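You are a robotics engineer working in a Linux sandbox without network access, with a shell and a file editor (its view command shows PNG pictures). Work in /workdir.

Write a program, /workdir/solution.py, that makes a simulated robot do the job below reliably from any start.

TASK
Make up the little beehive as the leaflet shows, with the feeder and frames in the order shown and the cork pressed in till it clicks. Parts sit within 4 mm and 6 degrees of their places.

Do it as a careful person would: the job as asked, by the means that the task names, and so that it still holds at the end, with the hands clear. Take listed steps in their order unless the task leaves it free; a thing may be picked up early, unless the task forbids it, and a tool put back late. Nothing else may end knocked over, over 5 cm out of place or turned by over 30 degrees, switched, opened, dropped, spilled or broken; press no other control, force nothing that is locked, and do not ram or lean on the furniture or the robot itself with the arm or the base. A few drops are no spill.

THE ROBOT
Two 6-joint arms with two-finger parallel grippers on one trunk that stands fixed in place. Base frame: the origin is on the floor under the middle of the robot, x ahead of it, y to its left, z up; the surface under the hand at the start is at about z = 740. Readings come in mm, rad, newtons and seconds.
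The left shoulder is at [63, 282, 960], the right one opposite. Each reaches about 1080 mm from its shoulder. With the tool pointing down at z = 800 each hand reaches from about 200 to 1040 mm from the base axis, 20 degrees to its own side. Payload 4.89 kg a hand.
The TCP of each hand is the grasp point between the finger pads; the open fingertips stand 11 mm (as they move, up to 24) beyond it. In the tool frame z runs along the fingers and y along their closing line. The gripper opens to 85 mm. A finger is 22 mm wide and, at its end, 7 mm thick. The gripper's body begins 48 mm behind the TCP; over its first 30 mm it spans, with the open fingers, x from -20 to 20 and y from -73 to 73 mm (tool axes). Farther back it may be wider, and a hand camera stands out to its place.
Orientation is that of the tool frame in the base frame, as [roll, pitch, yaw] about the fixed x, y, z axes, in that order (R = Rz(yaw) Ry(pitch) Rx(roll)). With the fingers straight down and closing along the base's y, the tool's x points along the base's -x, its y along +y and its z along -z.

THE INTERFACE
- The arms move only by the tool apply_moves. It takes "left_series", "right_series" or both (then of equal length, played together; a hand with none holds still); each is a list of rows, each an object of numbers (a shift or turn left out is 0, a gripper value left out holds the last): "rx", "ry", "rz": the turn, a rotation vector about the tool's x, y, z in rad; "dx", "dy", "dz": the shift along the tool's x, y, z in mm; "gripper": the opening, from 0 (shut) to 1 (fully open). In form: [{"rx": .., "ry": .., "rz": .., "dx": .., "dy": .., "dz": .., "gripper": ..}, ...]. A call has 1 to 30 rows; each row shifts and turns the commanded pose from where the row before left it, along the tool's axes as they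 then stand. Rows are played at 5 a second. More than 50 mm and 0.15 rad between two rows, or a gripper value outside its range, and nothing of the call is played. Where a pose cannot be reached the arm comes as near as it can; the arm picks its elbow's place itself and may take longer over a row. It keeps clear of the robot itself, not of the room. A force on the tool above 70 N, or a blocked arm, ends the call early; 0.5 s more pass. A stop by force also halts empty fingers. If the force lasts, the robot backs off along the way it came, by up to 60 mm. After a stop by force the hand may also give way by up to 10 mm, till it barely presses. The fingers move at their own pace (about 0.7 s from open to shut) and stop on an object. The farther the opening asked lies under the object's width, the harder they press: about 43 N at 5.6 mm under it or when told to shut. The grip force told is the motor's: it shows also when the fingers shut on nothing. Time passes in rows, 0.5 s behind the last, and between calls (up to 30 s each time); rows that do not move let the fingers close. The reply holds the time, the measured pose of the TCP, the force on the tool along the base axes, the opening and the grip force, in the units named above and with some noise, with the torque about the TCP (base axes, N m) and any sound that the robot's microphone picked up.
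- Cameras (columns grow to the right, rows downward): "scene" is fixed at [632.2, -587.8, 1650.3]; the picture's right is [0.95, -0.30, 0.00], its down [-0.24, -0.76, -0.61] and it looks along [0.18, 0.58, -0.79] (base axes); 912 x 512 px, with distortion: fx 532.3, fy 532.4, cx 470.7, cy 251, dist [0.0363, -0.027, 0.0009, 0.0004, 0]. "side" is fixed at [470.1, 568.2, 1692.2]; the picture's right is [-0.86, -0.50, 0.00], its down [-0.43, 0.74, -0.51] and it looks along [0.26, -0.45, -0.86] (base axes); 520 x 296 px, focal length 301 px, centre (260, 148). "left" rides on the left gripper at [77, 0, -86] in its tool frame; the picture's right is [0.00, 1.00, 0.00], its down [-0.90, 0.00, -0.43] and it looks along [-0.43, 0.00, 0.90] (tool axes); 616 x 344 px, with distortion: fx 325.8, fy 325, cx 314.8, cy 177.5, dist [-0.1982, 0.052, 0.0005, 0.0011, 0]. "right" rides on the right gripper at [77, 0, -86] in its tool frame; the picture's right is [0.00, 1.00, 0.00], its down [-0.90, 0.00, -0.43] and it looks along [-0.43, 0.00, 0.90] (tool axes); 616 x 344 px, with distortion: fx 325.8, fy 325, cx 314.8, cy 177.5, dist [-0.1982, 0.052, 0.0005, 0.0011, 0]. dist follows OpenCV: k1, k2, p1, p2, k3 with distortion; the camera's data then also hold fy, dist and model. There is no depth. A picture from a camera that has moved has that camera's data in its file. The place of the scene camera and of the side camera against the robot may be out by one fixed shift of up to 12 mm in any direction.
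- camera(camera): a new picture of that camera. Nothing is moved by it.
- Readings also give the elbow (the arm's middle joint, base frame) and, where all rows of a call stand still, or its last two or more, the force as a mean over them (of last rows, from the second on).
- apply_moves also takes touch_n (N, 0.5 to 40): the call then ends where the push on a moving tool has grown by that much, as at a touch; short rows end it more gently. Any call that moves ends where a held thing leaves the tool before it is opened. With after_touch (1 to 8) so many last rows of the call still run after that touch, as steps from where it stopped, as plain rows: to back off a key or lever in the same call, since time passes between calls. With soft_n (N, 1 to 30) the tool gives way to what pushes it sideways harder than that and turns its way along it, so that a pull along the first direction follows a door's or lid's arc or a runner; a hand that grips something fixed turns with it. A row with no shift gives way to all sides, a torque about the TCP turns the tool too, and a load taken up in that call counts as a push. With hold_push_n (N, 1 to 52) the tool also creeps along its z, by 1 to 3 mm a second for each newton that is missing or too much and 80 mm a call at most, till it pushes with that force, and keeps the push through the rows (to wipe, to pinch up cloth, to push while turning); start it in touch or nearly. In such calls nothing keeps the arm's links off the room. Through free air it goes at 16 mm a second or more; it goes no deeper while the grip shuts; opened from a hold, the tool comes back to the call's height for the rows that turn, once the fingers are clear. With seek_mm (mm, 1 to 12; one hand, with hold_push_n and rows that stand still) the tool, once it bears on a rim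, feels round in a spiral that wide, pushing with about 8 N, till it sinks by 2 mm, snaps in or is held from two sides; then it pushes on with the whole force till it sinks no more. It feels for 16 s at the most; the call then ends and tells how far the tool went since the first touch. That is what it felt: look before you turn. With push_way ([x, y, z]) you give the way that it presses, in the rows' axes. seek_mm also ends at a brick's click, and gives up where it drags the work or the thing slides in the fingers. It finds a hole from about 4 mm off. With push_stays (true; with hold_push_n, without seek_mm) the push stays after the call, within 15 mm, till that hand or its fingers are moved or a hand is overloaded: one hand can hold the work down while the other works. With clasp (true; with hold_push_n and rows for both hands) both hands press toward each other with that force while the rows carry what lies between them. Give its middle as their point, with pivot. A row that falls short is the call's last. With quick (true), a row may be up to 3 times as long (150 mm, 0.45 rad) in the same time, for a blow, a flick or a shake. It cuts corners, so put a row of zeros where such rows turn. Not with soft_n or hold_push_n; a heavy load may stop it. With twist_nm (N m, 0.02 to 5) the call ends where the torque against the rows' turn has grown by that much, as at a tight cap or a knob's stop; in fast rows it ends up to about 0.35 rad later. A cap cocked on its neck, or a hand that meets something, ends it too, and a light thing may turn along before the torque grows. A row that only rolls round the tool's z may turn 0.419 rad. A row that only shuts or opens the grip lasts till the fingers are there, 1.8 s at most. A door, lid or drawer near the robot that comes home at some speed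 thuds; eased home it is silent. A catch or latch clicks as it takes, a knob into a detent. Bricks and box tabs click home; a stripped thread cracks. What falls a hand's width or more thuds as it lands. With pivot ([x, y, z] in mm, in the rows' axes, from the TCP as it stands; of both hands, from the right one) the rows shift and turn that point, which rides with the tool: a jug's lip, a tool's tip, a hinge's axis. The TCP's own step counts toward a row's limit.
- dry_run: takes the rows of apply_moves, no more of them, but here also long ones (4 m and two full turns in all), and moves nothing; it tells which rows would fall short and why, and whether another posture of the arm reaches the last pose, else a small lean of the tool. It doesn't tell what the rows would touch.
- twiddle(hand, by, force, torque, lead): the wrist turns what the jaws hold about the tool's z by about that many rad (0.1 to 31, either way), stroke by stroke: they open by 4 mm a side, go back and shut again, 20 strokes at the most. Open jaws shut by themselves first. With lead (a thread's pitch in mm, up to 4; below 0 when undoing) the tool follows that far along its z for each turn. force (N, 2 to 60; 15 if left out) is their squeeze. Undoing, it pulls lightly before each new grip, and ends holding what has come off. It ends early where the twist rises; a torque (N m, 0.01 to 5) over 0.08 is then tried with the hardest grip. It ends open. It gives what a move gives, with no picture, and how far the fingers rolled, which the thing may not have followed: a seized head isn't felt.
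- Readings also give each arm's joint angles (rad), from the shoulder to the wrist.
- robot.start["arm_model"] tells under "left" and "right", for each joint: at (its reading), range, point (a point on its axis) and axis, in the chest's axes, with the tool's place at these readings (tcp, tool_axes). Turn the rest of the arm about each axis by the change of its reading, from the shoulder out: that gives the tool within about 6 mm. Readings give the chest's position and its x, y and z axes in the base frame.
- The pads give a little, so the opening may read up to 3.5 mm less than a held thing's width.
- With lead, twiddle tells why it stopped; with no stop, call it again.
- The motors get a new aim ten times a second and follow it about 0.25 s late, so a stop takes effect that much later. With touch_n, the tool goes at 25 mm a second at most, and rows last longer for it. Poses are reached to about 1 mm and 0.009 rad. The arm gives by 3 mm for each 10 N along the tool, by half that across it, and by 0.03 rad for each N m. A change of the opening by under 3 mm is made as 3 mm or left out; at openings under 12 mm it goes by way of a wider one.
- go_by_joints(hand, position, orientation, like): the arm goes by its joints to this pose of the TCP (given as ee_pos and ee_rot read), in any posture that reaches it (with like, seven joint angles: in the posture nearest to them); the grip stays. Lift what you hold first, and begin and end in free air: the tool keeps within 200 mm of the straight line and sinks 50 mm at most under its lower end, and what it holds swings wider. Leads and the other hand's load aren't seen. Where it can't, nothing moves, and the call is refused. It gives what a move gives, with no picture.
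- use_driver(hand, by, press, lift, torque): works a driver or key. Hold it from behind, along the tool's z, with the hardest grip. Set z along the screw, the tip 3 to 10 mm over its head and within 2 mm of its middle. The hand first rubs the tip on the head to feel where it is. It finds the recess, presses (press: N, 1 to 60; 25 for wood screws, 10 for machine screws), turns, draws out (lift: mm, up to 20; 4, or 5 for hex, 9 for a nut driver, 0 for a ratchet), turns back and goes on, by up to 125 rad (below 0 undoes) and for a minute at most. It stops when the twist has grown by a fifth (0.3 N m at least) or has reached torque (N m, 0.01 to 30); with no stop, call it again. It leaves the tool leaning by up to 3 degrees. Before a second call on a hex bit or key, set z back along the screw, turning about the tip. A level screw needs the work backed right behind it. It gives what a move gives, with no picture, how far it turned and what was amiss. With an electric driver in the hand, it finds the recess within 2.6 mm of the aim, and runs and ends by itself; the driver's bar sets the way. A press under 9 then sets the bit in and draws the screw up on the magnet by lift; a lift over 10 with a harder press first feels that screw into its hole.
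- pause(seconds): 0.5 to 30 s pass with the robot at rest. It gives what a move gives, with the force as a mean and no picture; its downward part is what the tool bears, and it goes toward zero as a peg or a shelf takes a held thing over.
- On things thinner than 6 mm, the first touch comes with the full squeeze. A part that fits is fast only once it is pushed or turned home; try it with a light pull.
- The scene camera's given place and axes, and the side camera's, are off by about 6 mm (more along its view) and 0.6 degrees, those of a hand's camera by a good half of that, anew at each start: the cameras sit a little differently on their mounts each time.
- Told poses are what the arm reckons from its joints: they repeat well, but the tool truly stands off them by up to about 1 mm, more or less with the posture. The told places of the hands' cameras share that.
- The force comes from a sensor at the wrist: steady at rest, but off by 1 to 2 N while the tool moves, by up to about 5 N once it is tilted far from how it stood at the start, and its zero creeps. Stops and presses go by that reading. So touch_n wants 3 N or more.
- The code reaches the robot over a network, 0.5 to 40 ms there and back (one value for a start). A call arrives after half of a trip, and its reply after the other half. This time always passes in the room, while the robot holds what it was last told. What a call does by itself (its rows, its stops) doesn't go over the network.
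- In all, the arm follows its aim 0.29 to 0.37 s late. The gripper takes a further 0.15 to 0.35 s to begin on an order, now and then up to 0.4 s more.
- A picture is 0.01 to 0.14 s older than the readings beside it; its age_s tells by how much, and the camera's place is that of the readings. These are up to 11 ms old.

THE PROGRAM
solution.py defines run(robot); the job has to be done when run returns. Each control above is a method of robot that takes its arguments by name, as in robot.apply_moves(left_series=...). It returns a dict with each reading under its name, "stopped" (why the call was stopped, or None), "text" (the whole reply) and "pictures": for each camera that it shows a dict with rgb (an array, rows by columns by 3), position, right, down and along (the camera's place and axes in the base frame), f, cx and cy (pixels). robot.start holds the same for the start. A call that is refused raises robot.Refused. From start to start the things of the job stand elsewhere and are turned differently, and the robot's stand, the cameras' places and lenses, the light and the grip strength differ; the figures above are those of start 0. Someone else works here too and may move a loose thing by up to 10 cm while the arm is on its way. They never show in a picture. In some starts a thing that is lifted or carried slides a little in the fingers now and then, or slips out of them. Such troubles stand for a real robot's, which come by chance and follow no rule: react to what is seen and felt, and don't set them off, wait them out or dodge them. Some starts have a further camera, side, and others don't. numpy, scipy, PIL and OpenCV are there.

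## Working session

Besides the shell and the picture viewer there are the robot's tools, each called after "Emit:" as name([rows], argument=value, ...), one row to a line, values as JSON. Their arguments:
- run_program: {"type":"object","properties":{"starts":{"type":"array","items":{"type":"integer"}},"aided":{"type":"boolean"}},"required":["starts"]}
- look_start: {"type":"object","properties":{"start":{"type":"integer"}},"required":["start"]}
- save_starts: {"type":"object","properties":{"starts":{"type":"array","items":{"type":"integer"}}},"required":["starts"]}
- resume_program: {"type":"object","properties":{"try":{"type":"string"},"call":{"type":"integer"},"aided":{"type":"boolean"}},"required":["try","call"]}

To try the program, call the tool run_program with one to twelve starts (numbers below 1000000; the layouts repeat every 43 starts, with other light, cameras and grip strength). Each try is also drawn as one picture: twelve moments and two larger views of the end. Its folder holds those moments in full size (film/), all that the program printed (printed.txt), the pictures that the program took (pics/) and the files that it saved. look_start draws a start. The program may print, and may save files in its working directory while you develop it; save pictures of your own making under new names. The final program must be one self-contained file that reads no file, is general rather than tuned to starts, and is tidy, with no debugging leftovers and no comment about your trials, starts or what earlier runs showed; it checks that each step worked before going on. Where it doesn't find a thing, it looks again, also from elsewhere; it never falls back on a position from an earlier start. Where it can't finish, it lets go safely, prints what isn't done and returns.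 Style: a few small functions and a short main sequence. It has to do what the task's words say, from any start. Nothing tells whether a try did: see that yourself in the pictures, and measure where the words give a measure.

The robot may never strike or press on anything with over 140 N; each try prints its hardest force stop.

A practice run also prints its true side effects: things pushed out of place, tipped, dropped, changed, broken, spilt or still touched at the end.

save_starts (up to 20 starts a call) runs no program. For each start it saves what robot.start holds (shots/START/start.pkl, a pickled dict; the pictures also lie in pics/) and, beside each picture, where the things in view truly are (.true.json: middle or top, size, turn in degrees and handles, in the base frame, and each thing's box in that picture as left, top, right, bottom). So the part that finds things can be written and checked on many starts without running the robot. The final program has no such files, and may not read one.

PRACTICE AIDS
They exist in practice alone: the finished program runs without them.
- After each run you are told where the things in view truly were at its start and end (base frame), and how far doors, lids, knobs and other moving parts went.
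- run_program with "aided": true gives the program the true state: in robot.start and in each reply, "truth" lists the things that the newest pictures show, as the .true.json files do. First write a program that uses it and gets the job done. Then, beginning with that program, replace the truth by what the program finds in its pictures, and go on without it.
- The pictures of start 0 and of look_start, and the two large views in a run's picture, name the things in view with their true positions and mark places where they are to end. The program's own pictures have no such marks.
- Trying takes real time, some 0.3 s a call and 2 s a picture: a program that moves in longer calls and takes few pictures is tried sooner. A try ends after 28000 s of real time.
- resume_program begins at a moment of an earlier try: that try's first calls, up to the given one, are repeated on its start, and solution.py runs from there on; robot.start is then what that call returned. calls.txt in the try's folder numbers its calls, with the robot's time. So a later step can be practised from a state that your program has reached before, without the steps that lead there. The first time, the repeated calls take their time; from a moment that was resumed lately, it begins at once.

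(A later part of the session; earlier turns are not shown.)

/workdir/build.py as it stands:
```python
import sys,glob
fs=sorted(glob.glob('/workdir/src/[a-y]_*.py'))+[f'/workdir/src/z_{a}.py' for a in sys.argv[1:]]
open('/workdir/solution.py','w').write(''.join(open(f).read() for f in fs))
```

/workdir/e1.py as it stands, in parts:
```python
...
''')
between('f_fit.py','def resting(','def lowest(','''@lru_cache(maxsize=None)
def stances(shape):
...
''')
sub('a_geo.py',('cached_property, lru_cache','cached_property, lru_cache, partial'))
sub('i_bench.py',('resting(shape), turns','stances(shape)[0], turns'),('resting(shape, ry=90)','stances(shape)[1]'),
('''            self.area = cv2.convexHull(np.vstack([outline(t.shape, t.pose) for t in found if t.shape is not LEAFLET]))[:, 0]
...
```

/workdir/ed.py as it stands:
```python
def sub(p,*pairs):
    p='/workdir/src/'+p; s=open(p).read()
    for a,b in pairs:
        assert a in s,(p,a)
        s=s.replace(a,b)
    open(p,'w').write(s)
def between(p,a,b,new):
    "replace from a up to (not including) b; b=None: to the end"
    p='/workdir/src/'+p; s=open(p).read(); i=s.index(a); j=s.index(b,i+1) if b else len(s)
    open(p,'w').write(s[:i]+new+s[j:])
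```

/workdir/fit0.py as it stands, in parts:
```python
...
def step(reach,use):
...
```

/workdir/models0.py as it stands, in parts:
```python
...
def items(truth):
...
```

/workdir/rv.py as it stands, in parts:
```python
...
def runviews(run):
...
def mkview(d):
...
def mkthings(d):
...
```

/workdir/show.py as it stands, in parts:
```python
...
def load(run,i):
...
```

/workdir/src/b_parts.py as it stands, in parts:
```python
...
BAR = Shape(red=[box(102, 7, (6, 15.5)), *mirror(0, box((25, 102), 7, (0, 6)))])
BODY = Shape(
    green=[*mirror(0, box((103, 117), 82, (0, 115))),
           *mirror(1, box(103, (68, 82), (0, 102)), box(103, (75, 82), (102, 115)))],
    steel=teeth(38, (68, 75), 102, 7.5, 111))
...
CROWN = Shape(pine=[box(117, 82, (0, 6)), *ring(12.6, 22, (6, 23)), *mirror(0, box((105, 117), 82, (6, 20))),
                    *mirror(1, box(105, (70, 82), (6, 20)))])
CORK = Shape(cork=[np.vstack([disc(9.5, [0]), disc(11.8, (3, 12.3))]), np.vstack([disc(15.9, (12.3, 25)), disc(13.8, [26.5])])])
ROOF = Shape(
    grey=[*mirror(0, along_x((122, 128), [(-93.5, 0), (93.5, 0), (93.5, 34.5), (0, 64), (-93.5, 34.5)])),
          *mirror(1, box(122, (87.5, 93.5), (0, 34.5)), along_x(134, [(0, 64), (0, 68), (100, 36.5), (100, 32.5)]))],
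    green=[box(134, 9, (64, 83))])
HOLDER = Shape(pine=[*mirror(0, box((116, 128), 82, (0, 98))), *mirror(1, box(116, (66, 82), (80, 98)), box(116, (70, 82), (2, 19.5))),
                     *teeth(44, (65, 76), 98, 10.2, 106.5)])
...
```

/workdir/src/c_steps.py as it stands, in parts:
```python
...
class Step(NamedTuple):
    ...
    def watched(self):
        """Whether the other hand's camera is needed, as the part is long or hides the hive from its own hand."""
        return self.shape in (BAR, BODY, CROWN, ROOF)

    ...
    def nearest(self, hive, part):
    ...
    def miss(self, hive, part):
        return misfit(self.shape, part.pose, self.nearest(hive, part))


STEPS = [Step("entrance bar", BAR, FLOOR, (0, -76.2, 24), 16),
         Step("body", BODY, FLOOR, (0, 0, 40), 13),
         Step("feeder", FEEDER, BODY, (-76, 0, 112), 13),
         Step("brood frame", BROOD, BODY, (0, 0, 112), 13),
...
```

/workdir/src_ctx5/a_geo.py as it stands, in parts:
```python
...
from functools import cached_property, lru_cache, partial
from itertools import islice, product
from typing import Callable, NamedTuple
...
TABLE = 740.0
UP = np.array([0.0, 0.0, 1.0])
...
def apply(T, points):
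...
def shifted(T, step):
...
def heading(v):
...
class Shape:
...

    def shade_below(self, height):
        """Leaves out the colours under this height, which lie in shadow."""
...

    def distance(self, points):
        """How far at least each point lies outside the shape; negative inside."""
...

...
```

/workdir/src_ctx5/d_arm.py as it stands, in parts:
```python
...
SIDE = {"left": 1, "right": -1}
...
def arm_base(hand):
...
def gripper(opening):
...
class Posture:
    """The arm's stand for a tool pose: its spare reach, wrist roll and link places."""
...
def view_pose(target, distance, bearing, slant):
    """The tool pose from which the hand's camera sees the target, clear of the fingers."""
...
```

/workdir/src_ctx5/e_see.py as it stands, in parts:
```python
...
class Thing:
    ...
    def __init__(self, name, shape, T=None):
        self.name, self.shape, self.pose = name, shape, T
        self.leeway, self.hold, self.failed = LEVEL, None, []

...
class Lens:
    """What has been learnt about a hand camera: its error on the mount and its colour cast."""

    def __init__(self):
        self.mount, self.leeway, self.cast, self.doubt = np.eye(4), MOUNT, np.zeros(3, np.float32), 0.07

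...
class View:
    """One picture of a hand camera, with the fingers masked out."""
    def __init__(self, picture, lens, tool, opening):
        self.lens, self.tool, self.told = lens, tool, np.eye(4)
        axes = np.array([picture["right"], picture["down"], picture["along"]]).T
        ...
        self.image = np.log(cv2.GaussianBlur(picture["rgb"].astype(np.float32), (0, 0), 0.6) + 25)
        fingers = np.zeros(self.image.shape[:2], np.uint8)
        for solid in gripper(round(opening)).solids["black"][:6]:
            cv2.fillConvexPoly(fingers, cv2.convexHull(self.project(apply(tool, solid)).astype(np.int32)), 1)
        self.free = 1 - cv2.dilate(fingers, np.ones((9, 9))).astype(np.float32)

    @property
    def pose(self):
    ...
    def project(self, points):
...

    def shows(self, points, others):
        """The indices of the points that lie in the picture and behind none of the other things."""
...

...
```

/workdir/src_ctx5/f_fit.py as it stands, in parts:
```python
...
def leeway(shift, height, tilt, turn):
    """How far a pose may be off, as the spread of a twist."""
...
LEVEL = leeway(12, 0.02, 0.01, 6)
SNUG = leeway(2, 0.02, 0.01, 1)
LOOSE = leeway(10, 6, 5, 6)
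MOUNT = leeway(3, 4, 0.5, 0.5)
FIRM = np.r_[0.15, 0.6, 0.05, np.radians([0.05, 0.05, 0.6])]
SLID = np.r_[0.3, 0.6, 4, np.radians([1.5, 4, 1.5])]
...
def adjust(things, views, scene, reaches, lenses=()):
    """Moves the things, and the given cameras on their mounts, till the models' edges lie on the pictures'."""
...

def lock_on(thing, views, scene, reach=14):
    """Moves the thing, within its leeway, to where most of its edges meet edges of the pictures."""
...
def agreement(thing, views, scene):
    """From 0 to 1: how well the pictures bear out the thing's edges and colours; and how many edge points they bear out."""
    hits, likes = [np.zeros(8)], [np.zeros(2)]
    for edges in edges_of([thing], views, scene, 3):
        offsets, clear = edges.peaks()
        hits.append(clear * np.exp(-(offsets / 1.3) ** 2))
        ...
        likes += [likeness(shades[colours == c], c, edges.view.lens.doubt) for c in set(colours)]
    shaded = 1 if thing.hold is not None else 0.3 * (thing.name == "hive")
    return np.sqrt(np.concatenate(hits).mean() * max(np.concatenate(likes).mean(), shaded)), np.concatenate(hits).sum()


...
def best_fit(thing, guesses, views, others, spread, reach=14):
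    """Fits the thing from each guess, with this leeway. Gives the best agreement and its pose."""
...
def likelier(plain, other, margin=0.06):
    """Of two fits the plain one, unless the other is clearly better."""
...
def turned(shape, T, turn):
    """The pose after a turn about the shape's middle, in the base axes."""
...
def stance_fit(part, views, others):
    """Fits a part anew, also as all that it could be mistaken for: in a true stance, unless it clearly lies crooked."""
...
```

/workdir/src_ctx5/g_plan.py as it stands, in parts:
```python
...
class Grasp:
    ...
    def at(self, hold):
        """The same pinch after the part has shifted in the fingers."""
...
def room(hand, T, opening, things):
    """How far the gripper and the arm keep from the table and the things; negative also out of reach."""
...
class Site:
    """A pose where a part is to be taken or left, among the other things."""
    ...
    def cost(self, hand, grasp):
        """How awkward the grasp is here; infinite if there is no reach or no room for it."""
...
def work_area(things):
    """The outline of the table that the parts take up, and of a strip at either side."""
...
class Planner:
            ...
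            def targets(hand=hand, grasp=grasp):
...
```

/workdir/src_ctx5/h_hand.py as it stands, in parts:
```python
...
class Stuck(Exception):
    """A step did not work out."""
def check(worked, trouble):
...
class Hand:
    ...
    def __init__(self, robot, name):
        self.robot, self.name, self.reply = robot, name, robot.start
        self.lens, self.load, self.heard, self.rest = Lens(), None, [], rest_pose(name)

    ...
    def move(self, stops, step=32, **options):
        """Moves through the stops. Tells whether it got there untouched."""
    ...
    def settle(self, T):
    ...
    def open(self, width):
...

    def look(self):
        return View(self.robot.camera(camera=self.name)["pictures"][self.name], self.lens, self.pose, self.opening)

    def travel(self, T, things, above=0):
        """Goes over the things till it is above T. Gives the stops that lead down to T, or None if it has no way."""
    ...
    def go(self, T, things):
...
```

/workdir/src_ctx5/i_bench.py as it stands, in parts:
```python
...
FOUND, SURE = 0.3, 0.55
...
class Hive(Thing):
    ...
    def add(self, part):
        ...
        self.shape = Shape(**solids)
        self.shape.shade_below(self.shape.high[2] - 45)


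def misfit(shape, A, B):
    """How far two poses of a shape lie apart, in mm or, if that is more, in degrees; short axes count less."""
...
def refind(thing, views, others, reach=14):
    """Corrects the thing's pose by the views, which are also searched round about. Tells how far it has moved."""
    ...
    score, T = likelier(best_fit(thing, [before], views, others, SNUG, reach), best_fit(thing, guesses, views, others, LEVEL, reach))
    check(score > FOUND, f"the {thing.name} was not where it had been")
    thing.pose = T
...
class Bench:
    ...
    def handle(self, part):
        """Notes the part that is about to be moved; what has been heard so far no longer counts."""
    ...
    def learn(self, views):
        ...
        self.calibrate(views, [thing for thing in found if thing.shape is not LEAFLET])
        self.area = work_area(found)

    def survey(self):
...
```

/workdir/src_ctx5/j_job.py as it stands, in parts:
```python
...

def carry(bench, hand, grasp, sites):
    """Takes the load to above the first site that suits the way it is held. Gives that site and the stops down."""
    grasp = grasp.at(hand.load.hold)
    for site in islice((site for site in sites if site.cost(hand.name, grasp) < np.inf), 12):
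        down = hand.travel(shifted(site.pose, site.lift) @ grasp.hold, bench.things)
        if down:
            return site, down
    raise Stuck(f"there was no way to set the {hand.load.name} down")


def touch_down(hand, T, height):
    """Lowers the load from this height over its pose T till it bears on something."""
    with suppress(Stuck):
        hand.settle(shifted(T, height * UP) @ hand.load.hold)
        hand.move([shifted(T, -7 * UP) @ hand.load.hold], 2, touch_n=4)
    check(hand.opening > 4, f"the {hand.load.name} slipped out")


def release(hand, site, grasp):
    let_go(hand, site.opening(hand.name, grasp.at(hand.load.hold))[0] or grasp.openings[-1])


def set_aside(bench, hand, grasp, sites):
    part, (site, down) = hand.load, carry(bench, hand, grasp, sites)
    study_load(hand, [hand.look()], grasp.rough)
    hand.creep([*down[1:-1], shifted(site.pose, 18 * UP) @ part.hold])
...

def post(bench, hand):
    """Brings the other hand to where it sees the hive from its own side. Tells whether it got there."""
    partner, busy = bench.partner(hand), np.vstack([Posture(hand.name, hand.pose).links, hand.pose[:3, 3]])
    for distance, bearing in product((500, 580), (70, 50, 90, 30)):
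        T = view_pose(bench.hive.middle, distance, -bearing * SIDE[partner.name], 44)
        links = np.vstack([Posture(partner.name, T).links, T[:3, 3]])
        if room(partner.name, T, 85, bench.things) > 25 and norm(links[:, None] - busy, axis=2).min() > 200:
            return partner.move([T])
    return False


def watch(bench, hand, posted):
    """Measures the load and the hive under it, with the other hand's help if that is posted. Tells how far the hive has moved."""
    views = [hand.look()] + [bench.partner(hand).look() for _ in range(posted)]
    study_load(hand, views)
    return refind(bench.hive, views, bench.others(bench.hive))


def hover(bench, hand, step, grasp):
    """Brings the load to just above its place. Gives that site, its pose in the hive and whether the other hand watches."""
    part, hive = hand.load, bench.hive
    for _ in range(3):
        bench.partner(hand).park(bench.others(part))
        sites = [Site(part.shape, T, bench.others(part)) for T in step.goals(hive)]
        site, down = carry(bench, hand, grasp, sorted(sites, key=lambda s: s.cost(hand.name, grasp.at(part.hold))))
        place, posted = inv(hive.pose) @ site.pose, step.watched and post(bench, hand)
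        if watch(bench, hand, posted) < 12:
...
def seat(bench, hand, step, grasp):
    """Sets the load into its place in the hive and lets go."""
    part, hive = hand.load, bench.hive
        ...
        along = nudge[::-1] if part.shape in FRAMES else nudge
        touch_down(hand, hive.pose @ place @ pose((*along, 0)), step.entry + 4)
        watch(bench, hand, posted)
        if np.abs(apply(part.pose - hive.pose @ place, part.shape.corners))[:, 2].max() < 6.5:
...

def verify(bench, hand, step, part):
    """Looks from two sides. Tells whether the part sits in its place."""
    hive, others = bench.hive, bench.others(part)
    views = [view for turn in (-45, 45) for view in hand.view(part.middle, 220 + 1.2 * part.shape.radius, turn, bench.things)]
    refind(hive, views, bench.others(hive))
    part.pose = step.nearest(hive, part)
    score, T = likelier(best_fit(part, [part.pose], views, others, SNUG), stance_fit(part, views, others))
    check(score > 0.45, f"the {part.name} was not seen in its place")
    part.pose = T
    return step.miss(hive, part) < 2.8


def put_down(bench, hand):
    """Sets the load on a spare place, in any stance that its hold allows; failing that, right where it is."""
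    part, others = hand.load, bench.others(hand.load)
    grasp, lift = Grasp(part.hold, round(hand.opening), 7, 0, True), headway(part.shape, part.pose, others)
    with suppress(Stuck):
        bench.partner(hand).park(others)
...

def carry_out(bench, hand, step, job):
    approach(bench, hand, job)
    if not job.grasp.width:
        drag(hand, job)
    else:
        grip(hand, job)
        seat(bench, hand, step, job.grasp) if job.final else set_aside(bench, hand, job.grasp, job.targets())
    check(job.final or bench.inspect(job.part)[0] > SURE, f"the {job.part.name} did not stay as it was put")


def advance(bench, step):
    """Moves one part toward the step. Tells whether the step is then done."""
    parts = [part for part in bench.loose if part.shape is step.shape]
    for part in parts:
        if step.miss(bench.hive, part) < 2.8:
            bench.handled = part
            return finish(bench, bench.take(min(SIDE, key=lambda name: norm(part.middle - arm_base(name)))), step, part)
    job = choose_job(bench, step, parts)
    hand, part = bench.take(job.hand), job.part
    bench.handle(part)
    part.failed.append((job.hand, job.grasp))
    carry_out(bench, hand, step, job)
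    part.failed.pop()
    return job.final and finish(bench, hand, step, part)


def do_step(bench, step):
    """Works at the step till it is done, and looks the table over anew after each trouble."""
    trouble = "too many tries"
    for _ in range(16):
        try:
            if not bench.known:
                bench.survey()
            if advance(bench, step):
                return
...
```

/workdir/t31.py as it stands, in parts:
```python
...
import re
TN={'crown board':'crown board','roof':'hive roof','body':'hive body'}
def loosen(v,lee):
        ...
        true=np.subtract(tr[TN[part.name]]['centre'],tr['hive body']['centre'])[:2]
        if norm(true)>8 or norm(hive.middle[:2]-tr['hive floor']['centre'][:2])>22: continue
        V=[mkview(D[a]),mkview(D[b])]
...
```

```bash
cd /workdir && python - <<'E'
from ed import *
between('a_geo.py',"    def shade_below","    def distance","")
sub('a_geo.py',("from itertools import islice, product","from itertools import islice, product, tee"))
sub('b_parts.py',("HOLDER = ","LIDS = CROWN, ROOF\nHOLDER = "))
sub('c_steps.py',("(BAR, BODY, CROWN, ROOF)","(BAR, BODY, *LIDS)"),
("""        return misfit(self.shape, part.pose, self.nearest(hive, part))
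""","""        return misfit(self.shape, part.pose, self.nearest(hive, part))

    def holds(self, hive, part):
        \"\"\"Whether the part sits well. No guides centre a lid, so that is trued up once unless it is nearly exact.\"\"\"
        return self.miss(hive, part) < (1.8 if self.shape in LIDS and not part.trued else 2.8)
"""))
sub('e_see.py',("self.leeway, self.hold, self.failed = LEVEL, None, []","self.leeway, self.hold, self.failed, self.trued, self.shaded = LEVEL, None, [], False, False"),
("""        fingers = np.zeros(self.image.shape[:2], np.uint8)
        for solid in gripper(round(opening)).solids["black"][:6]:
            cv2.fillConvexPoly(fingers, cv2.convexHull(self.project(apply(tool, solid)).astype(np.int32)), 1)
        self.free = 1 - cv2.dilate(fingers, np.ones((9, 9))).astype(np.float32)
""","""        self.free = np.ones(self.image.shape[:2], np.float32)
        self.mask(apply(tool, solid) for solid in gripper(round(opening)).solids["black"][:6])
"""),
("self.lens, self.tool, self.told = lens, tool, np.eye(4)","self.lens, self.told = lens, np.eye(4)"),
("""    def shows(self""","""    def mask(self, solids):
        covered = np.zeros(self.free.shape, np.uint8)
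        for solid in solids:
            cv2.fillConvexPoly(covered, cv2.convexHull(self.project(solid).astype(np.int32)), 1)
        self.free *= 1 - cv2.dilate(covered, np.ones((9, 9)))

    def loosened(self):
        \"\"\"The same picture with a lens of its own, which can take up the arm's small error of pose.\"\"\"
        view = copy(self)
        view.told, view.lens = self.pose, Lens(SWAY)
        return view

    def shows(self"""),
("""    def __init__(self):
        self.mount, self.leeway, self.cast, self.doubt = np.eye(4), MOUNT,""","""    def __init__(self, spread):
        self.mount, self.leeway, self.cast, self.doubt = np.eye(4), spread,"""))
sub('h_hand.py',("Lens(), None","Lens(MOUNT), None"),
("""    def look(self):
        return View(self.robot.camera(camera=self.name)["pictures"][self.name], self.lens, self.pose, self.opening)
""","""    def look(self, past=None):
        \"\"\"A picture, without this hand's fingers and without the hand that it looks past.\"\"\"
        view = View(self.robot.camera(camera=self.name)["pictures"][self.name], self.lens, self.pose, self.opening)
        if past:
            view.mask(apply(past.pose, solid) for solid in gripper(round(past.opening)).solids["black"])
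        return view
"""))
sub('f_fit.py',("MOUNT = leeway(3, 4, 0.5, 0.5)\n","FIXED = leeway(0.02, 0.02, 0.01, 0.01)\nMOUNT = leeway(3, 4, 0.5, 0.5)\nSWAY = leeway(1, 1, 0.1, 0.1)\n"),
("""def lock_on(""","""def align(thing, anchor, views, scene):
    \"\"\"Corrects the thing's pose by how it lies to the anchor within each picture.\"\"\"
    views, thing.leeway, anchor.leeway = [view.loosened() for view in views], SNUG, FIXED
    adjust([thing, anchor], views, scene, (4, 3, 2), [view.lens for view in views])
    thing.leeway = anchor.leeway = LEVEL


def lock_on("""),
("""    shaded = 1 if thing.hold is not None else 0.3 * (thing.name == "hive")
    return np.sqrt(np.concatenate(hits).mean() * max(np.concatenate(likes).mean(), shaded)), np.concatenate(hits).sum()
""","""    like = 1 if thing.hold is not None else 0.7 if thing.shaded else np.concatenate(likes).mean()
    return np.sqrt(np.concatenate(hits).mean() * like), np.concatenate(hits).sum()
"""),
("""how well the pictures bear out the thing's edges and colours; and how many edge points they bear out.\"\"\"""",
 """how well the pictures bear out the thing's edges and colours; and how many edge points they bear out.

    The colours of a held or a shaded thing tell nothing.
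    \"\"\""""))
sub('i_bench.py',("        self.shape.shade_below(self.shape.high[2] - 45)\n",""),
("        self.area = work_area(found)\n","        self.area, self.hive.shaded = work_area(found), True\n"))
between('j_job.py',"def carry(","def release(",'''def carry(bench, hand, grasp, sites):
    """Takes the load to above the first site that suits its hold, or else the planned one. Gives that site and the stops down."""
    for held, choice in zip((grasp.at(hand.load.hold), grasp), tee(sites)):
        for site in islice((site for site in choice if site.cost(hand.name, held) < np.inf), 12):
            down = hand.travel(shifted(site.pose, site.lift) @ held.hold, bench.things)
            if down:
                return site, down
    raise Stuck(f"there was no way to set the {hand.load.name} down")


def touch_down(hand, T, height):
    """Lowers the load from this height over its pose T till it bears on something. The cork's tip needs a push to centre it."""
    with suppress(Stuck):
        hand.settle(shifted(T, height * UP) @ hand.load.hold)
        if hand.load.shape is CORK and T[2, 3] > TABLE + 100:
            hand.move([shifted(T, 4 * UP) @ hand.load.hold], 1.5, touch_n=16)
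        hand.move([shifted(T, -7 * UP) @ hand.load.hold], 2, touch_n=4)
    check(hand.opening > 4, f"the {hand.load.name} slipped out")


''')
between('j_job.py',"def post(","def hover(",'''def post(bench, hand):
    """Brings the other hand to where it sees the hive across a corner, or the bar from the side. Tells whether it got there."""
    def awkward(bearing):
        turn = np.radians(bearing - heading(bench.hive.pose[:3, 0]))
        return abs(np.cos(turn if hand.load.shape is BAR else 2 * turn)) + abs(abs(bearing) - 70) / 80

    partner, busy = bench.partner(hand), np.vstack([Posture(hand.name, hand.pose).links, hand.pose[:3, 3]])
    for distance, bearing in product((480, 580), sorted(np.arange(30, 101, 10) * SIDE[hand.name], key=awkward)):
        T = view_pose(bench.hive.middle, distance, bearing, 44)
        links = np.vstack([Posture(partner.name, T).links, T[:3, 3]])
        if room(partner.name, T, 85, bench.things) > 25 and norm(links[:, None] - busy, axis=2).min() > 200:
            return partner.move([T])
    return False


def watch(bench, hand, posted):
    """Measures the load and the hive under it, with the other hand's help if that is posted. Tells how far the hive has moved."""
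    views = [hand.look()] + [bench.partner(hand).look(hand) for _ in range(posted)]
    study_load(hand, views)
    moved = refind(bench.hive, views, bench.others(bench.hive))
    if posted:
        align(bench.hive, hand.load, views, bench.things)
    return moved


''')
between('j_job.py',"def verify(","def put_down(",'''def verify(bench, hand, step, part):
    """Looks from several sides. Tells whether the part sits in its place."""
    hive, others = bench.hive, bench.others(part)
    if part.shape in LIDS:
        views = bench.circle(hive.middle + 20 * UP, 460, (-80, 0, 80))
    else:
        views = [view for turn in (-45, 45) for view in hand.view(part.middle, 220 + 1.2 * part.shape.radius, turn, bench.things)]
    refind(hive, views, bench.others(hive))
    part.pose = step.nearest(hive, part)
    score, T = likelier(best_fit(part, [part.pose], views, others, SNUG), stance_fit(part, views, others), 0.1)
    check(score > 0.45, f"the {part.name} was not seen in its place")
    part.pose = T
    align(hive, part, views, bench.things)
    return step.holds(hive, part)


''')
between('j_job.py',"def carry_out(","def do_step(",'''def carry_out(bench, hand, step, job):
    """Does the job. A lid that sits nearly right is only shifted by its measured miss."""
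    part, miss = job.part, step.miss(bench.hive, job.part)
    correction = inv(part.pose) @ step.nearest(bench.hive, part)
    approach(bench, hand, job)
    if not job.grasp.width:
        drag(hand, job)
    elif job.final and part.shape in LIDS and miss < 6:
        site, part.trued = Site(part.shape, part.pose @ correction, job.source.others), True
        grip(hand, job)
        set_aside(bench, hand, job.grasp, [site])
    else:
        grip(hand, job)
        seat(bench, hand, step, job.grasp) if job.final else set_aside(bench, hand, job.grasp, job.targets())
    check(job.final or bench.inspect(part)[0] > SURE, f"the {part.name} did not stay as it was put")


def advance(bench, step):
    """Moves one part toward the step. Tells whether the step is then done."""
    parts = [part for part in bench.loose if part.shape is step.shape]
    for part in parts:
        if step.holds(bench.hive, part):
            bench.handled = part
            return finish(bench, bench.take(min(SIDE, key=lambda name: norm(part.middle - arm_base(name)))), step, part)
    job = choose_job(bench, step, parts)
    hand, part = bench.take(job.hand), job.part
    bench.handle(part)
    part.failed.append((job.hand, job.grasp))
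    carry_out(bench, hand, step, job)
    part.failed.pop()
    return job.final and finish(bench, hand, step, part)


''')
E
grep -n "\.tool\b" src/*.py *.py | head; sed -i 's/Lens()/Lens(MOUNT)/' rv.py dev.py t2[6-9].py; grep -n "Lens(" src/*.py
```

```text
solution.py:450:        self.lens, self.tool, self.told = lens, tool, np.eye(4)
src/e_see.py:113:        view.told, view.lens = self.pose, Lens(SWAY)
src/h_hand.py:19:        self.lens, self.load, self.heard, self.rest = Lens(MOUNT), None, [], rest_pose(name)
```

```bash
cd /workdir && python - <<'E'
from ed import *
between('j_job.py',"def touch_down(","def release(",'''def touch_down(hand, T, height, touch=4):
    """Lowers the load from this height over its pose T till it bears on something."""
    with suppress(Stuck):
        hand.settle(shifted(T, height * UP) @ hand.load.hold)
        hand.move([shifted(T, -7 * UP) @ hand.load.hold], 2, touch_n=touch)
    check(hand.opening > 4, f"the {hand.load.name} slipped out")


''')
sub('j_job.py',("step.entry + 4)\n        watch","step.entry + 4, 14 if part.shape is CORK else 4)\n        watch"),
('"""Sets the load into its place in the hive and lets go."""','"""Sets the load into its place in the hive and lets go. The cork\'s cone needs a push to centre it."""'),
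("def set_aside(bench, hand, grasp, sites):\n",'def set_aside(bench, hand, grasp, sites):\n    """Sets the load on one of the sites and lets go."""\n'))
E
cat > t33.py <<'E'
from rv import *
import re
rng=np.random.default_rng(0)
for run in sys.argv[1:]:
    D=runviews(run); L=open(f'runs/{run}/log.txt').read()
    for m in list(re.finditer(r'refind hive \[(\d+)(?:, (\d+))?\]',L))[::2]:
        ns=[int(x) for x in m.groups() if x]; th=mkthings(D[ns[0]]); hive=th[0]; hive.shaded=True; V=[mkview(D[n]) for n in ns]
        load=[t for t in th if t.hold is not None]
        if load and len(V)>1: V[1].mask(apply(D[ns[0]]['tool'],s) for s in gripper(round(D[ns[0]]['opening'])).solids['black'])
        h=copy(hive); s,T=best_fit(h,[h.pose],V,th[1:],SNUG); moved=refind(h,V,th[1:])
        out=[]
        for k in range(2):
            g=copy(hive); a=rng.random()*6.28; d=rng.uniform(15,100); g.pose=turned(g.shape,shifted(g.pose,(d*np.cos(a),d*np.sin(a),0)),pose(rz=rng.uniform(-15,15)))
            s2=best_fit(g,[g.pose],V,[t for t in load],SNUG)[0]
            try: refind(g,V,load); r=round(misfit(g.shape,g.pose,h.pose),1)
            except Stuck: r='stuck'
            out.append((round(d),round(float(s2),2),r))
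        print(run[-2:],ns,load[0].name if load else '-',round(s,2),'moved',round(moved,1),out,flush=True)
E
python t33.py 017_start43 > o1.txt & python t33.py 017_start70 > o2.txt; wait; cat o1.txt o2.txt | sed 's/np.float64//g'
```

```text
43 [22, 23] entrance bar 0.69 moved 0.8 [(38, 0.34, (0.0)), (84, 0.34, (0.0))]
43 [26, 27] entrance bar 0.66 moved 0.2 [(77, 0.0, (0.0)), (84, 0.32, (0.0))]
43 [40, 41] body 0.73 moved 0.6 [(18, 0.45, (0.0)), (88, 0.37, (0.0))]
43 [44, 45] body 0.73 moved 0.5 [(51, 0.28, (0.0)), (72, 0.29, (0.1))]
43 [51] feeder 0.7 moved 0.1 [(48, 0.3, (308.4)), (73, 0.41, (74.2))]
43 [53] feeder 0.61 moved 0.2 [(48, 0.0, (41.4)), (60, 0.0, (258.9))]
43 [59] brood frame 0.68 moved 0.4 [(91, 0.37, (219.7)), (64, 0.31, (219.7))]
43 [61] brood frame 0.6 moved 1.3 [(44, 0.0, (307.1)), (34, 0.0, (307.1))]
43 [67] brood frame 0.67 moved 0.1 [(86, 0.38, (84.8)), (90, 0.38, (90.3))]
43 [69] brood frame 0.6 moved 0.2 [(28, 0.0, (359.6)), (35, 0.0, (225.5))]
43 [75] honey frame 0.7 moved 0.2 [(32, 0.38, (19.3)), (40, 0.31, (227.1))]
43 [77] honey frame 0.61 moved 0.4 [(95, 0.38, (96.7)), (68, 0.0, (207.5))]
43 [83] honey frame 0.68 moved 0.1 [(96, 0.39, (94.3)), (68, 0.37, (68.6))]
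43 [85] honey frame 0.59 moved 0.7 [(54, 0.0, 'stuck'), (60, 0.0, 'stuck')]
43 [91, 92] crown board 0.7 moved 0.2 [(77, 0.33, (13.2)), (25, 0.41, (0.4))]
43 [95, 96] crown board 0.7 moved 0.1 [(97, 0.32, (0.0)), (98, 0.33, (0.0))]
43 [102, 103] crown board 0.72 moved 2.5 [(98, 0.36, (0.1)), (56, 0.34, (0.1))]
43 [106, 107] crown board 0.72 moved 0.2 [(94, 0.29, (0.1)), (53, 0.36, (0.1))]
43 [113] cork 0.66 moved 0.3 [(77, 0.29, (12.0)), (76, 0.31, (12.9))]
43 [115] cork 0.6 moved 1.0 [(59, 0.33, (12.1)), (87, 0.28, (12.2))]
43 [118, 119] cork 0.69 moved 0.3 [(52, 0.36, (0.7)), (37, 0.34, (0.0))]
43 [122, 123] cork 0.7 moved 0.4 [(34, 0.41, (0.5)), (65, 0.3, (0.0))]
43 [129, 130] roof 0.69 moved 0.7 [(63, 0.44, (0.1)), (85, 0.34, (0.0))]
43 [133, 134] roof 0.7 moved 0.5 [(46, 0.0, (0.0)), (87, 0.0, (0.0))]
70 [15, 16] entrance bar 0.66 moved 0.4 [(38, 0.33, (0.3)), (84, 0.36, (0.1))]
70 [19, 20] entrance bar 0.66 moved 0.2 [(77, 0.3, (0.0)), (84, 0.0, (0.0))]
70 [26, 27] entrance bar 0.58 moved 1.8 [(18, 0.37, (2.9)), (88, 0.24, (2.3))]
70 [30, 31] entrance bar 0.59 moved 0.3 [(51, 0.28, (3.4)), (72, 0.26, (2.2))]
70 [37, 38] entrance bar 0.6 moved 0.5 [(48, 0.25, (3.1)), (73, 0.25, (0.2))]
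70 [41, 42] entrance bar 0.6 moved 0.2 [(48, 0.0, (2.2)), (60, 0.0, (1.9))]
70 [45, 46] entrance bar 0.59 moved 0.5 [(91, 0.24, (0.1)), (64, 0.32, (0.0))]
70 [52, 53] body 0.65 moved 1.6 [(44, 0.34, (0.1)), (34, 0.41, (0.1))]
70 [56, 57] body 0.67 moved 0.6 [(86, 0.26, (2.4)), (90, 0.0, (2.0))]
70 [90] feeder 0.73 moved 0.7 [(28, 0.43, (0.0)), (35, 0.34, (220.6))]
70 [92] feeder 0.68 moved 0.2 [(32, 0.0, (65.9)), (40, 0.0, (208.2))]
70 [98] brood frame 0.66 moved 1.0 [(95, 0.32, (338.7)), (68, 0.29, (338.7))]
70 [100] brood frame 0.56 moved 0.9 [(96, 0.0, 'stuck'), (68, 0.0, (310.2))]
70 [106] brood frame 0.66 moved 0.3 [(54, 0.27, (303.4)), (60, 0.33, (56.0))]
70 [108] brood frame 0.57 moved 0.6 [(77, 0.0, (220.1)), (25, 0.0, (190.0))]
70 [114] honey frame 0.67 moved 0.2 [(97, 0.27, (203.7)), (98, 0.29, (268.5))]
70 [116] honey frame 0.56 moved 0.5 [(98, 0.0, (1.1)), (56, 0.0, (221.2))]
70 [122] honey frame 0.67 moved 0.4 [(94, 0.31, (81.4)), (53, 0.32, (219.8))]
70 [124] honey frame 0.61 moved 1.0 [(77, 0.0, (265.2)), (76, 0.0, (265.5))]
70 [130, 131] crown board 0.66 moved 1.8 [(59, 0.27, (0.0)), (87, 0.24, (0.0))]
70 [134, 135] crown board 0.66 moved 0.9 [(52, 0.25, (0.4)), (37, 0.31, (0.3))]
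70 [161] cork 0.67 moved 1.2 [(34, 0.32, (0.0)), (65, 0.39, (0.0))]
70 [163] cork 0.69 moved 0.2 [(63, 0.18, (0.0)), (85, 0.0, (0.0))]
70 [188, 189] roof 0.66 moved 3.5 [(46, 0.35, (0.0)), (87, 0.21, (0.1))]
70 [192, 193] roof 0.66 moved 0.7 [(92, 0.0, (360.4)), (50, 0.0, (261.8))]
```

```bash
cd /workdir && python - <<'E'
from ed import *
sub('i_bench.py',("check(score > FOUND, f\"the {thing.name} was not where","check(score > (0.46 if thing.shaded else FOUND), f\"the {thing.name} was not where"))
E
cat > t34.py <<'E'
from rv import *
import re
TN={'crown board':'crown board','roof':'hive roof','body':'hive body','entrance bar':'entrance bar'}
class H: pass
res={}
for run in sys.argv[1:]:
    D=runviews(run); L=open(f'runs/{run}/log.txt').read()
    for m in re.finditer(r'load \[(\d+), (\d+)\]',L):
        a,b=int(m[1]),int(m[2]); th=mkthings(D[a]); hive=th[0]; hive.shaded=True
        part=[t for t in th if t.hold is not None][0]
        if part.name not in TN: continue
        tr={t['name']:t for t in (D[a]['truth'] or [])+(D[b]['truth'] or []) if 'centre' in t}
        base='hive body' if part.shape in LIDS else 'hive floor'
        if TN[part.name] not in tr or base not in tr: continue
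        true=np.subtract(tr[TN[part.name]]['centre'],tr[base]['centre'])[:2]
        V=[mkview(D[a]),mkview(D[b])]; V[1].mask(apply(D[a]['tool'],s) for s in gripper(round(D[a]['opening'])).solids['black'])
        def off(): return ((part.middle-(apply(hive.pose@hive.seats[BODY],BODY.middle) if part.shape in LIDS else apply(hive.pose,(0,-16.75,26))))[:2]-true)@hive.pose[:2,:2]
        h=H(); h.load,h.pose=part,D[a]['tool']; hold=part.hold
        study_load(h,V); 
        try: refind(hive,V,[t for t in th if t is not hive])
        except Stuck: print('STUCK')
        out=[off()]; align(hive,part,V,th); out.append(off())
        res.setdefault(part.name,[]).append(out)
        print(run[-2:],a,part.name,*[o.round(1) for o in out],tw(inv(hold)@part.hold).round(1),flush=True)
for k,v in res.items(): print(k,len(v),np.sqrt((np.array(v)**2).mean(0)).round(2).tolist(),norm(np.array(v),axis=2).max(0).round(1))
E
python t34.py 014_start6 017_start43 017_start70 > o1.txt & python t34.py 014_start9 017_start81 017_start91 > o2.txt; wait; cat o1.txt o2.txt
```

```text
t6 23 body [0.3 0.4] [0.5 0.4] [-0.7  0.8  0.4  1.2 -0.3  0. ]
t6 25 body [0.  0.5] [0.  0.5] [-0.1  0.   0.  -0.   0.  -0.1]
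t6 27 body [1.7 0.1] [ 2.2 -0.1] [-0.1  0.  -0.   0.1 -0.   0. ]
t6 76 crown board [-0.1 -0.6] [-0.5 -0.4] [-0.   0.9 -0.1  0.   0.1  0.1]
t6 78 crown board [ 0.5 -1. ] [ 0.5 -0.8] [-0.  -0.4 -0.1  0.   0.   0.1]
t6 80 crown board [ 1.  -0.3] [ 1.2 -0.4] [ 0.   0.4 -0.  -0.   0.  -0. ]
t6 95 roof [ 0.  -0.9] [-0.1 -0.8] [ 0.1  0.5 -0.  -0.   0.   0. ]
t6 97 roof [-0.4 -0.8] [-0.5 -0.4] [-0.  -0.2  0.   0.   0.   0. ]
t6 99 roof [-0.1 -0.6] [-0.3 -0.3] [ 0.   0.1  0.  -0.  -0.   0. ]
43 22 entrance bar [1. 1.] [1.  0.6] [-0.  -0.   0.  -0.   0.   0.2]
43 24 entrance bar [1.  0.6] [1.  0.4] [ 0.  -0.2 -0.   0.   0.  -0. ]
43 26 entrance bar [1.1 0.8] [1.2 0.7] [-0.   0.2  0.   0.   0.  -0.2]
43 40 body [0.1 0.2] [-0.3  0.4] [ 0.3  0.4 -2.9  0.1  0.2  0.1]
43 42 body [0.3 0.7] [0.7 0.9] [-0.1  0.2 -0.  -0.  -0.  -0. ]
43 44 body [ 2.3 -0.2] [2.  0.1] [-0.  -0.2  0.  -0.1 -0.   0. ]
43 91 crown board [-1.8 -0. ] [-0.5 -0.1] [ 0.1  0.3 -0.   0.1  0.   0. ]
43 93 crown board [-1.4  0.2] [-0.8  0.2] [-0.1 -0.4  0.   0.1  0.   0.1]
43 95 crown board [-1.9 -0.3] [-1.5 -0.5] [-0.1  0.2 -0.   0.  -0.1  0.1]
43 102 crown board [ 0.3 -1. ] [-0.9 -0.2] [-0.5  0.2 -0.1  0.  -0.1  0. ]
43 104 crown board [ 0.8 -1. ] [ 0.  -0.3] [ 0.3 -0.3  0.   0.  -0.   0.1]
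43 106 crown board [ 0.7 -1. ] [ 0.2 -0.3] [-0.  -0.   0.   0.1 -0.  -0.2]
43 129 roof [-0.   0.3] [0.6 0.5] [-3.6  0.2 -8.6  0.  -0.1  0. ]
43 131 roof [-0.  -0.3] [ 0.1 -0.2] [-0.2 -0.3  0.1  0.  -0.   0.1]
43 133 roof [-0.5  0.6] [-0.2  0.5] [-0.1  0.1  0.1  0.1 -0.   0.1]
70 15 entrance bar [-0.7 -1.2] [-0.6 -0.7] [ 4.1 -0.6 -4.3 -1.8 -4.  -1.3]
70 17 entrance bar [-0.1 -1.3] [-0.  -0.9] [-0.1 -0.2 -0.1  0.2 -0.  -0.3]
70 19 entrance bar [-0.5 -1.6] [-1. -1.] [-0.1 -0.4 -0.1 -0.3 -0.   0.4]
70 26 entrance bar [ 0.2 -0.7] [-0.2 -0.6] [-0.3 -0.2 -0.   0.  -0.   0.2]
70 28 entrance bar [ 0.2 -0.9] [ 0.1 -1. ] [ 0.3  0.3 -2.5 -0.  -0.4 -0.4]
70 30 entrance bar [ 0.1 -0.8] [-0.2 -0.6] [ 0.  -0.4 -0.  -0.   0.  -0.1]
70 37 entrance bar [ 0.2 -0.2] [ 0.3 -0.2] [ 0.5  0.2 -2.8 -0.8 -0.8 -0.2]
70 39 entrance bar [-0.6 -0.2] [-0.7 -0.2] [ 0.2  0.  -0.   0.  -0.   0.2]
70 41 entrance bar [-0.2 -1.2] [-0.3 -1.2] [-1.1 -0.6 -2.3 -1.6  3.4 -0.1]
70 43 entrance bar [-0.4 -0.9] [-0.  -0.9] [ 0.2  0.   0.  -0.  -0.  -0. ]
70 45 entrance bar [-0.1 -1.2] [-0.4 -1.1] [ 0.1  0.2  0.  -0.   0.   0. ]
70 52 body [-1.  -0.7] [-0.3 -0.2] [-0.  -0.2 -0.1  0.1  0.1 -0. ]
70 54 body [-1.2  0.1] [-1.4  0.1] [-0.2 -0.3 -0.1  0.1  0.  -0.3]
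70 56 body [-0.7 -1. ] [-1.   0.2] [-0.   0.4 -0.   0.1  0.  -0.2]
70 130 crown board [-1.8 -0.6] [-1.2 -0.2] [-0.9  1.9  0.1  1.   1.3  0.1]
70 132 crown board [-0.4 -0.5] [0.5 0.2] [ 0.  -0.1  0.   0.  -0.  -0.1]
70 134 crown board [-0.2 -0.3] [0.2 0.2] [-0.4 -0.1 -0.   0.   0.1 -0.2]
70 188 roof [-2.  -2.8] [-1.5 -2.1] [-1.2  0.3 -0.6 -0.1  0.5  0.1]
70 190 roof [-1.6 -2.7] [-1.2 -1.9] [-0.3 -0.6 -0.   0.   0.1  0.1]
70 192 roof [-0.6 -1.7] [ 0.2 -1. ] [-0.2  0.4  0.  -0.   0.   0.1]
body 9 [[1.11, 0.52], [1.18, 0.4]] [2.3 2.2]
crown board 12 [[1.11, 0.67], [0.79, 0.36]] [2.  1.6]
roof 9 [[0.91, 1.5], [0.69, 1.06]] [3.5 2.6]
entrance bar 14 [[0.59, 0.97], [0.65, 0.79]] [1.7 1.4]
t9 23 body [-0.  -0.3] [-0.5 -0.1] [-0.  -0.5 -0.  -0.   0.   0.1]
t9 25 body [ 0.1 -0.7] [-0.1 -0.5] [ 0.1  0.  -0.   0.   0.   0.2]
t9 27 body [1.  0.2] [0.9 0.2] [-0.   0.1 -0.   0.   0.   0. ]
t9 78 crown board [-0.3 -0.6] [-0.4 -0.5] [ 0.1 -0.4  0.   0.  -0.  -0. ]
t9 80 crown board [-0.6 -0.6] [-0.7 -0.4] [ 0.2  0.4  0.   0.  -0.  -0. ]
t9 82 crown board [-1.  -1.2] [-0.8 -1. ] [ 0.1  0.2  0.  -0.   0.  -0.1]
t9 97 roof [-1.5 -1.7] [-1.4 -1.7] [ 0.   0.  -0.  -0.  -0.   0.1]
t9 99 roof [-1.5 -0.9] [-1.4 -0.8] [-0.  -0.1  0.  -0.  -0.  -0. ]
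t9 101 roof [-1.2 -0.9] [-1.1 -0.9] [-0.1 -0.1  0.   0.   0.   0. ]
81 42 entrance bar [-1.9 -0.5] [-1.2 -0.8] [-0.2 -0.5  0.   0.  -0.   0. ]
81 44 entrance bar [-2.2 -0. ] [-1.6 -0.2] [ 0.  -0.1 -0.   0.  -0.   0. ]
81 46 entrance bar [-1.7  0.1] [-1.4 -0.1] [-0.1 -0.1  0.   0.   0.  -0.1]
81 48 entrance bar [-1.4 -0.7] [-1.4 -0.8] [ 0.1  0.2 -0.   0.  -0.1 -0.1]
81 50 entrance bar [-0.7  0.1] [-0.6  0. ] [-0.1  0.  -0.   0.  -0.   0.1]
81 52 entrance bar [-0.3 -0.6] [-0.3 -0.7] [-0.2 -0.3  0.5 -0.7 -1.2  0.1]
81 54 entrance bar [ 0.1 -0.2] [ 0.2 -0.2] [-0.3 -0.2 -0.  -0.  -0.   0.2]
81 61 body [-0.3 -0.2] [ 0.6 -0. ] [-0.2  0.3 -0.   0.1  0.  -0.3]
81 63 body [ 1.2 -0.7] [ 1.7 -0.5] [-0.4  0.3 -0.   0.  -0.  -0.1]
81 65 body [ 0.3 -0.1] [0.3 0. ] [-0.2 -0.2 -0.   0.1  0.  -0. ]
81 126 crown board [-1.7  1.5] [-0.8  1.6] [-0.6  0.9 -0.1  0.   0.1  0.1]
81 128 crown board [0.3 2. ] [1.1 2. ] [-0.3 -0.4 -0.1  0.   0.  -0. ]
81 130 crown board [-0.3  2.3] [0.3 2.8] [-0.2  0.  -0.   0.   0.   0. ]
81 145 roof [0.9 1. ] [ 0.5 -0. ] [-0.2  0.9 -0.   0.  -0.  -0.6]
81 147 roof [0.7 0.7] [ 0.6 -0.1] [-0.1  0.4 -0.1  0.   0.   0.1]
81 149 roof [1.2 1. ] [1.  0.3] [-0.1 -0.5 -0.   0.1  0.  -0. ]
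91 15 entrance bar [-0.4 -0.6] [-0.1 -0.8] [ 0. -0.  0.  0.  0. -0.]
91 17 entrance bar [-0.2 -0.7] [ 0.  -0.9] [ 0.  -0.1 -0.  -0.   0.  -0. ]
91 19 entrance bar [-0.2 -0.5] [-0.2 -0.6] [ 0.3 -0.   0.   0.  -0.  -0.1]
91 26 body [-0.4 -0.3] [-0.8 -0. ] [ 0.1 -0.3 -0.   0.1  0.   0.1]
91 28 body [-0.8 -0.5] [-0.3 -0.4] [-0.   0.1 -0.   0.1  0.  -0.1]
91 30 body [-0.4 -1.2] [-0.4 -1. ] [ 0.2  0.3 -0.  -0.   0.   0. ]
91 91 crown board [ 0.9 -0.1] [ 0.9 -0. ] [-0.   0.4  0.1  0.  -0.   0. ]
91 93 crown board [0.  0.2] [-0.1  0.5] [-0.1  0.2 -0.  -0.   0.1  0. ]
91 95 crown board [0.6 0.3] [0.3 0.2] [-0.3 -0.  -0.   0.   0.  -0.1]
91 134 roof [-0.4  1.1] [0.2 1.1] [-0.4 -0.   0.1 -0.   0.   0.1]
91 136 roof [-0.6  0.8] [-1.1  0.2] [ 0.1 -0.2 -0.   0.   0.  -0. ]
91 138 roof [-0.1  0.9] [-0.1  0.7] [ 0.1  0.2 -0.   0.  -0.  -0.1]
body 9 [[0.62, 0.56], [0.76, 0.46]] [1.3 1.8]
crown board 9 [[0.81, 1.25], [0.69, 1.34]] [2.3 2.8]
roof 9 [[1.02, 1.03], [0.94, 0.82]] [2.3 2.2]
entrance bar 10 [[1.19, 0.47], [0.92, 0.6]] [2.2 1.6]
```

```bash
cd /workdir && python build.py debug && python -c "import solution" && rm -f log.txt
```

```text
(no output)
```

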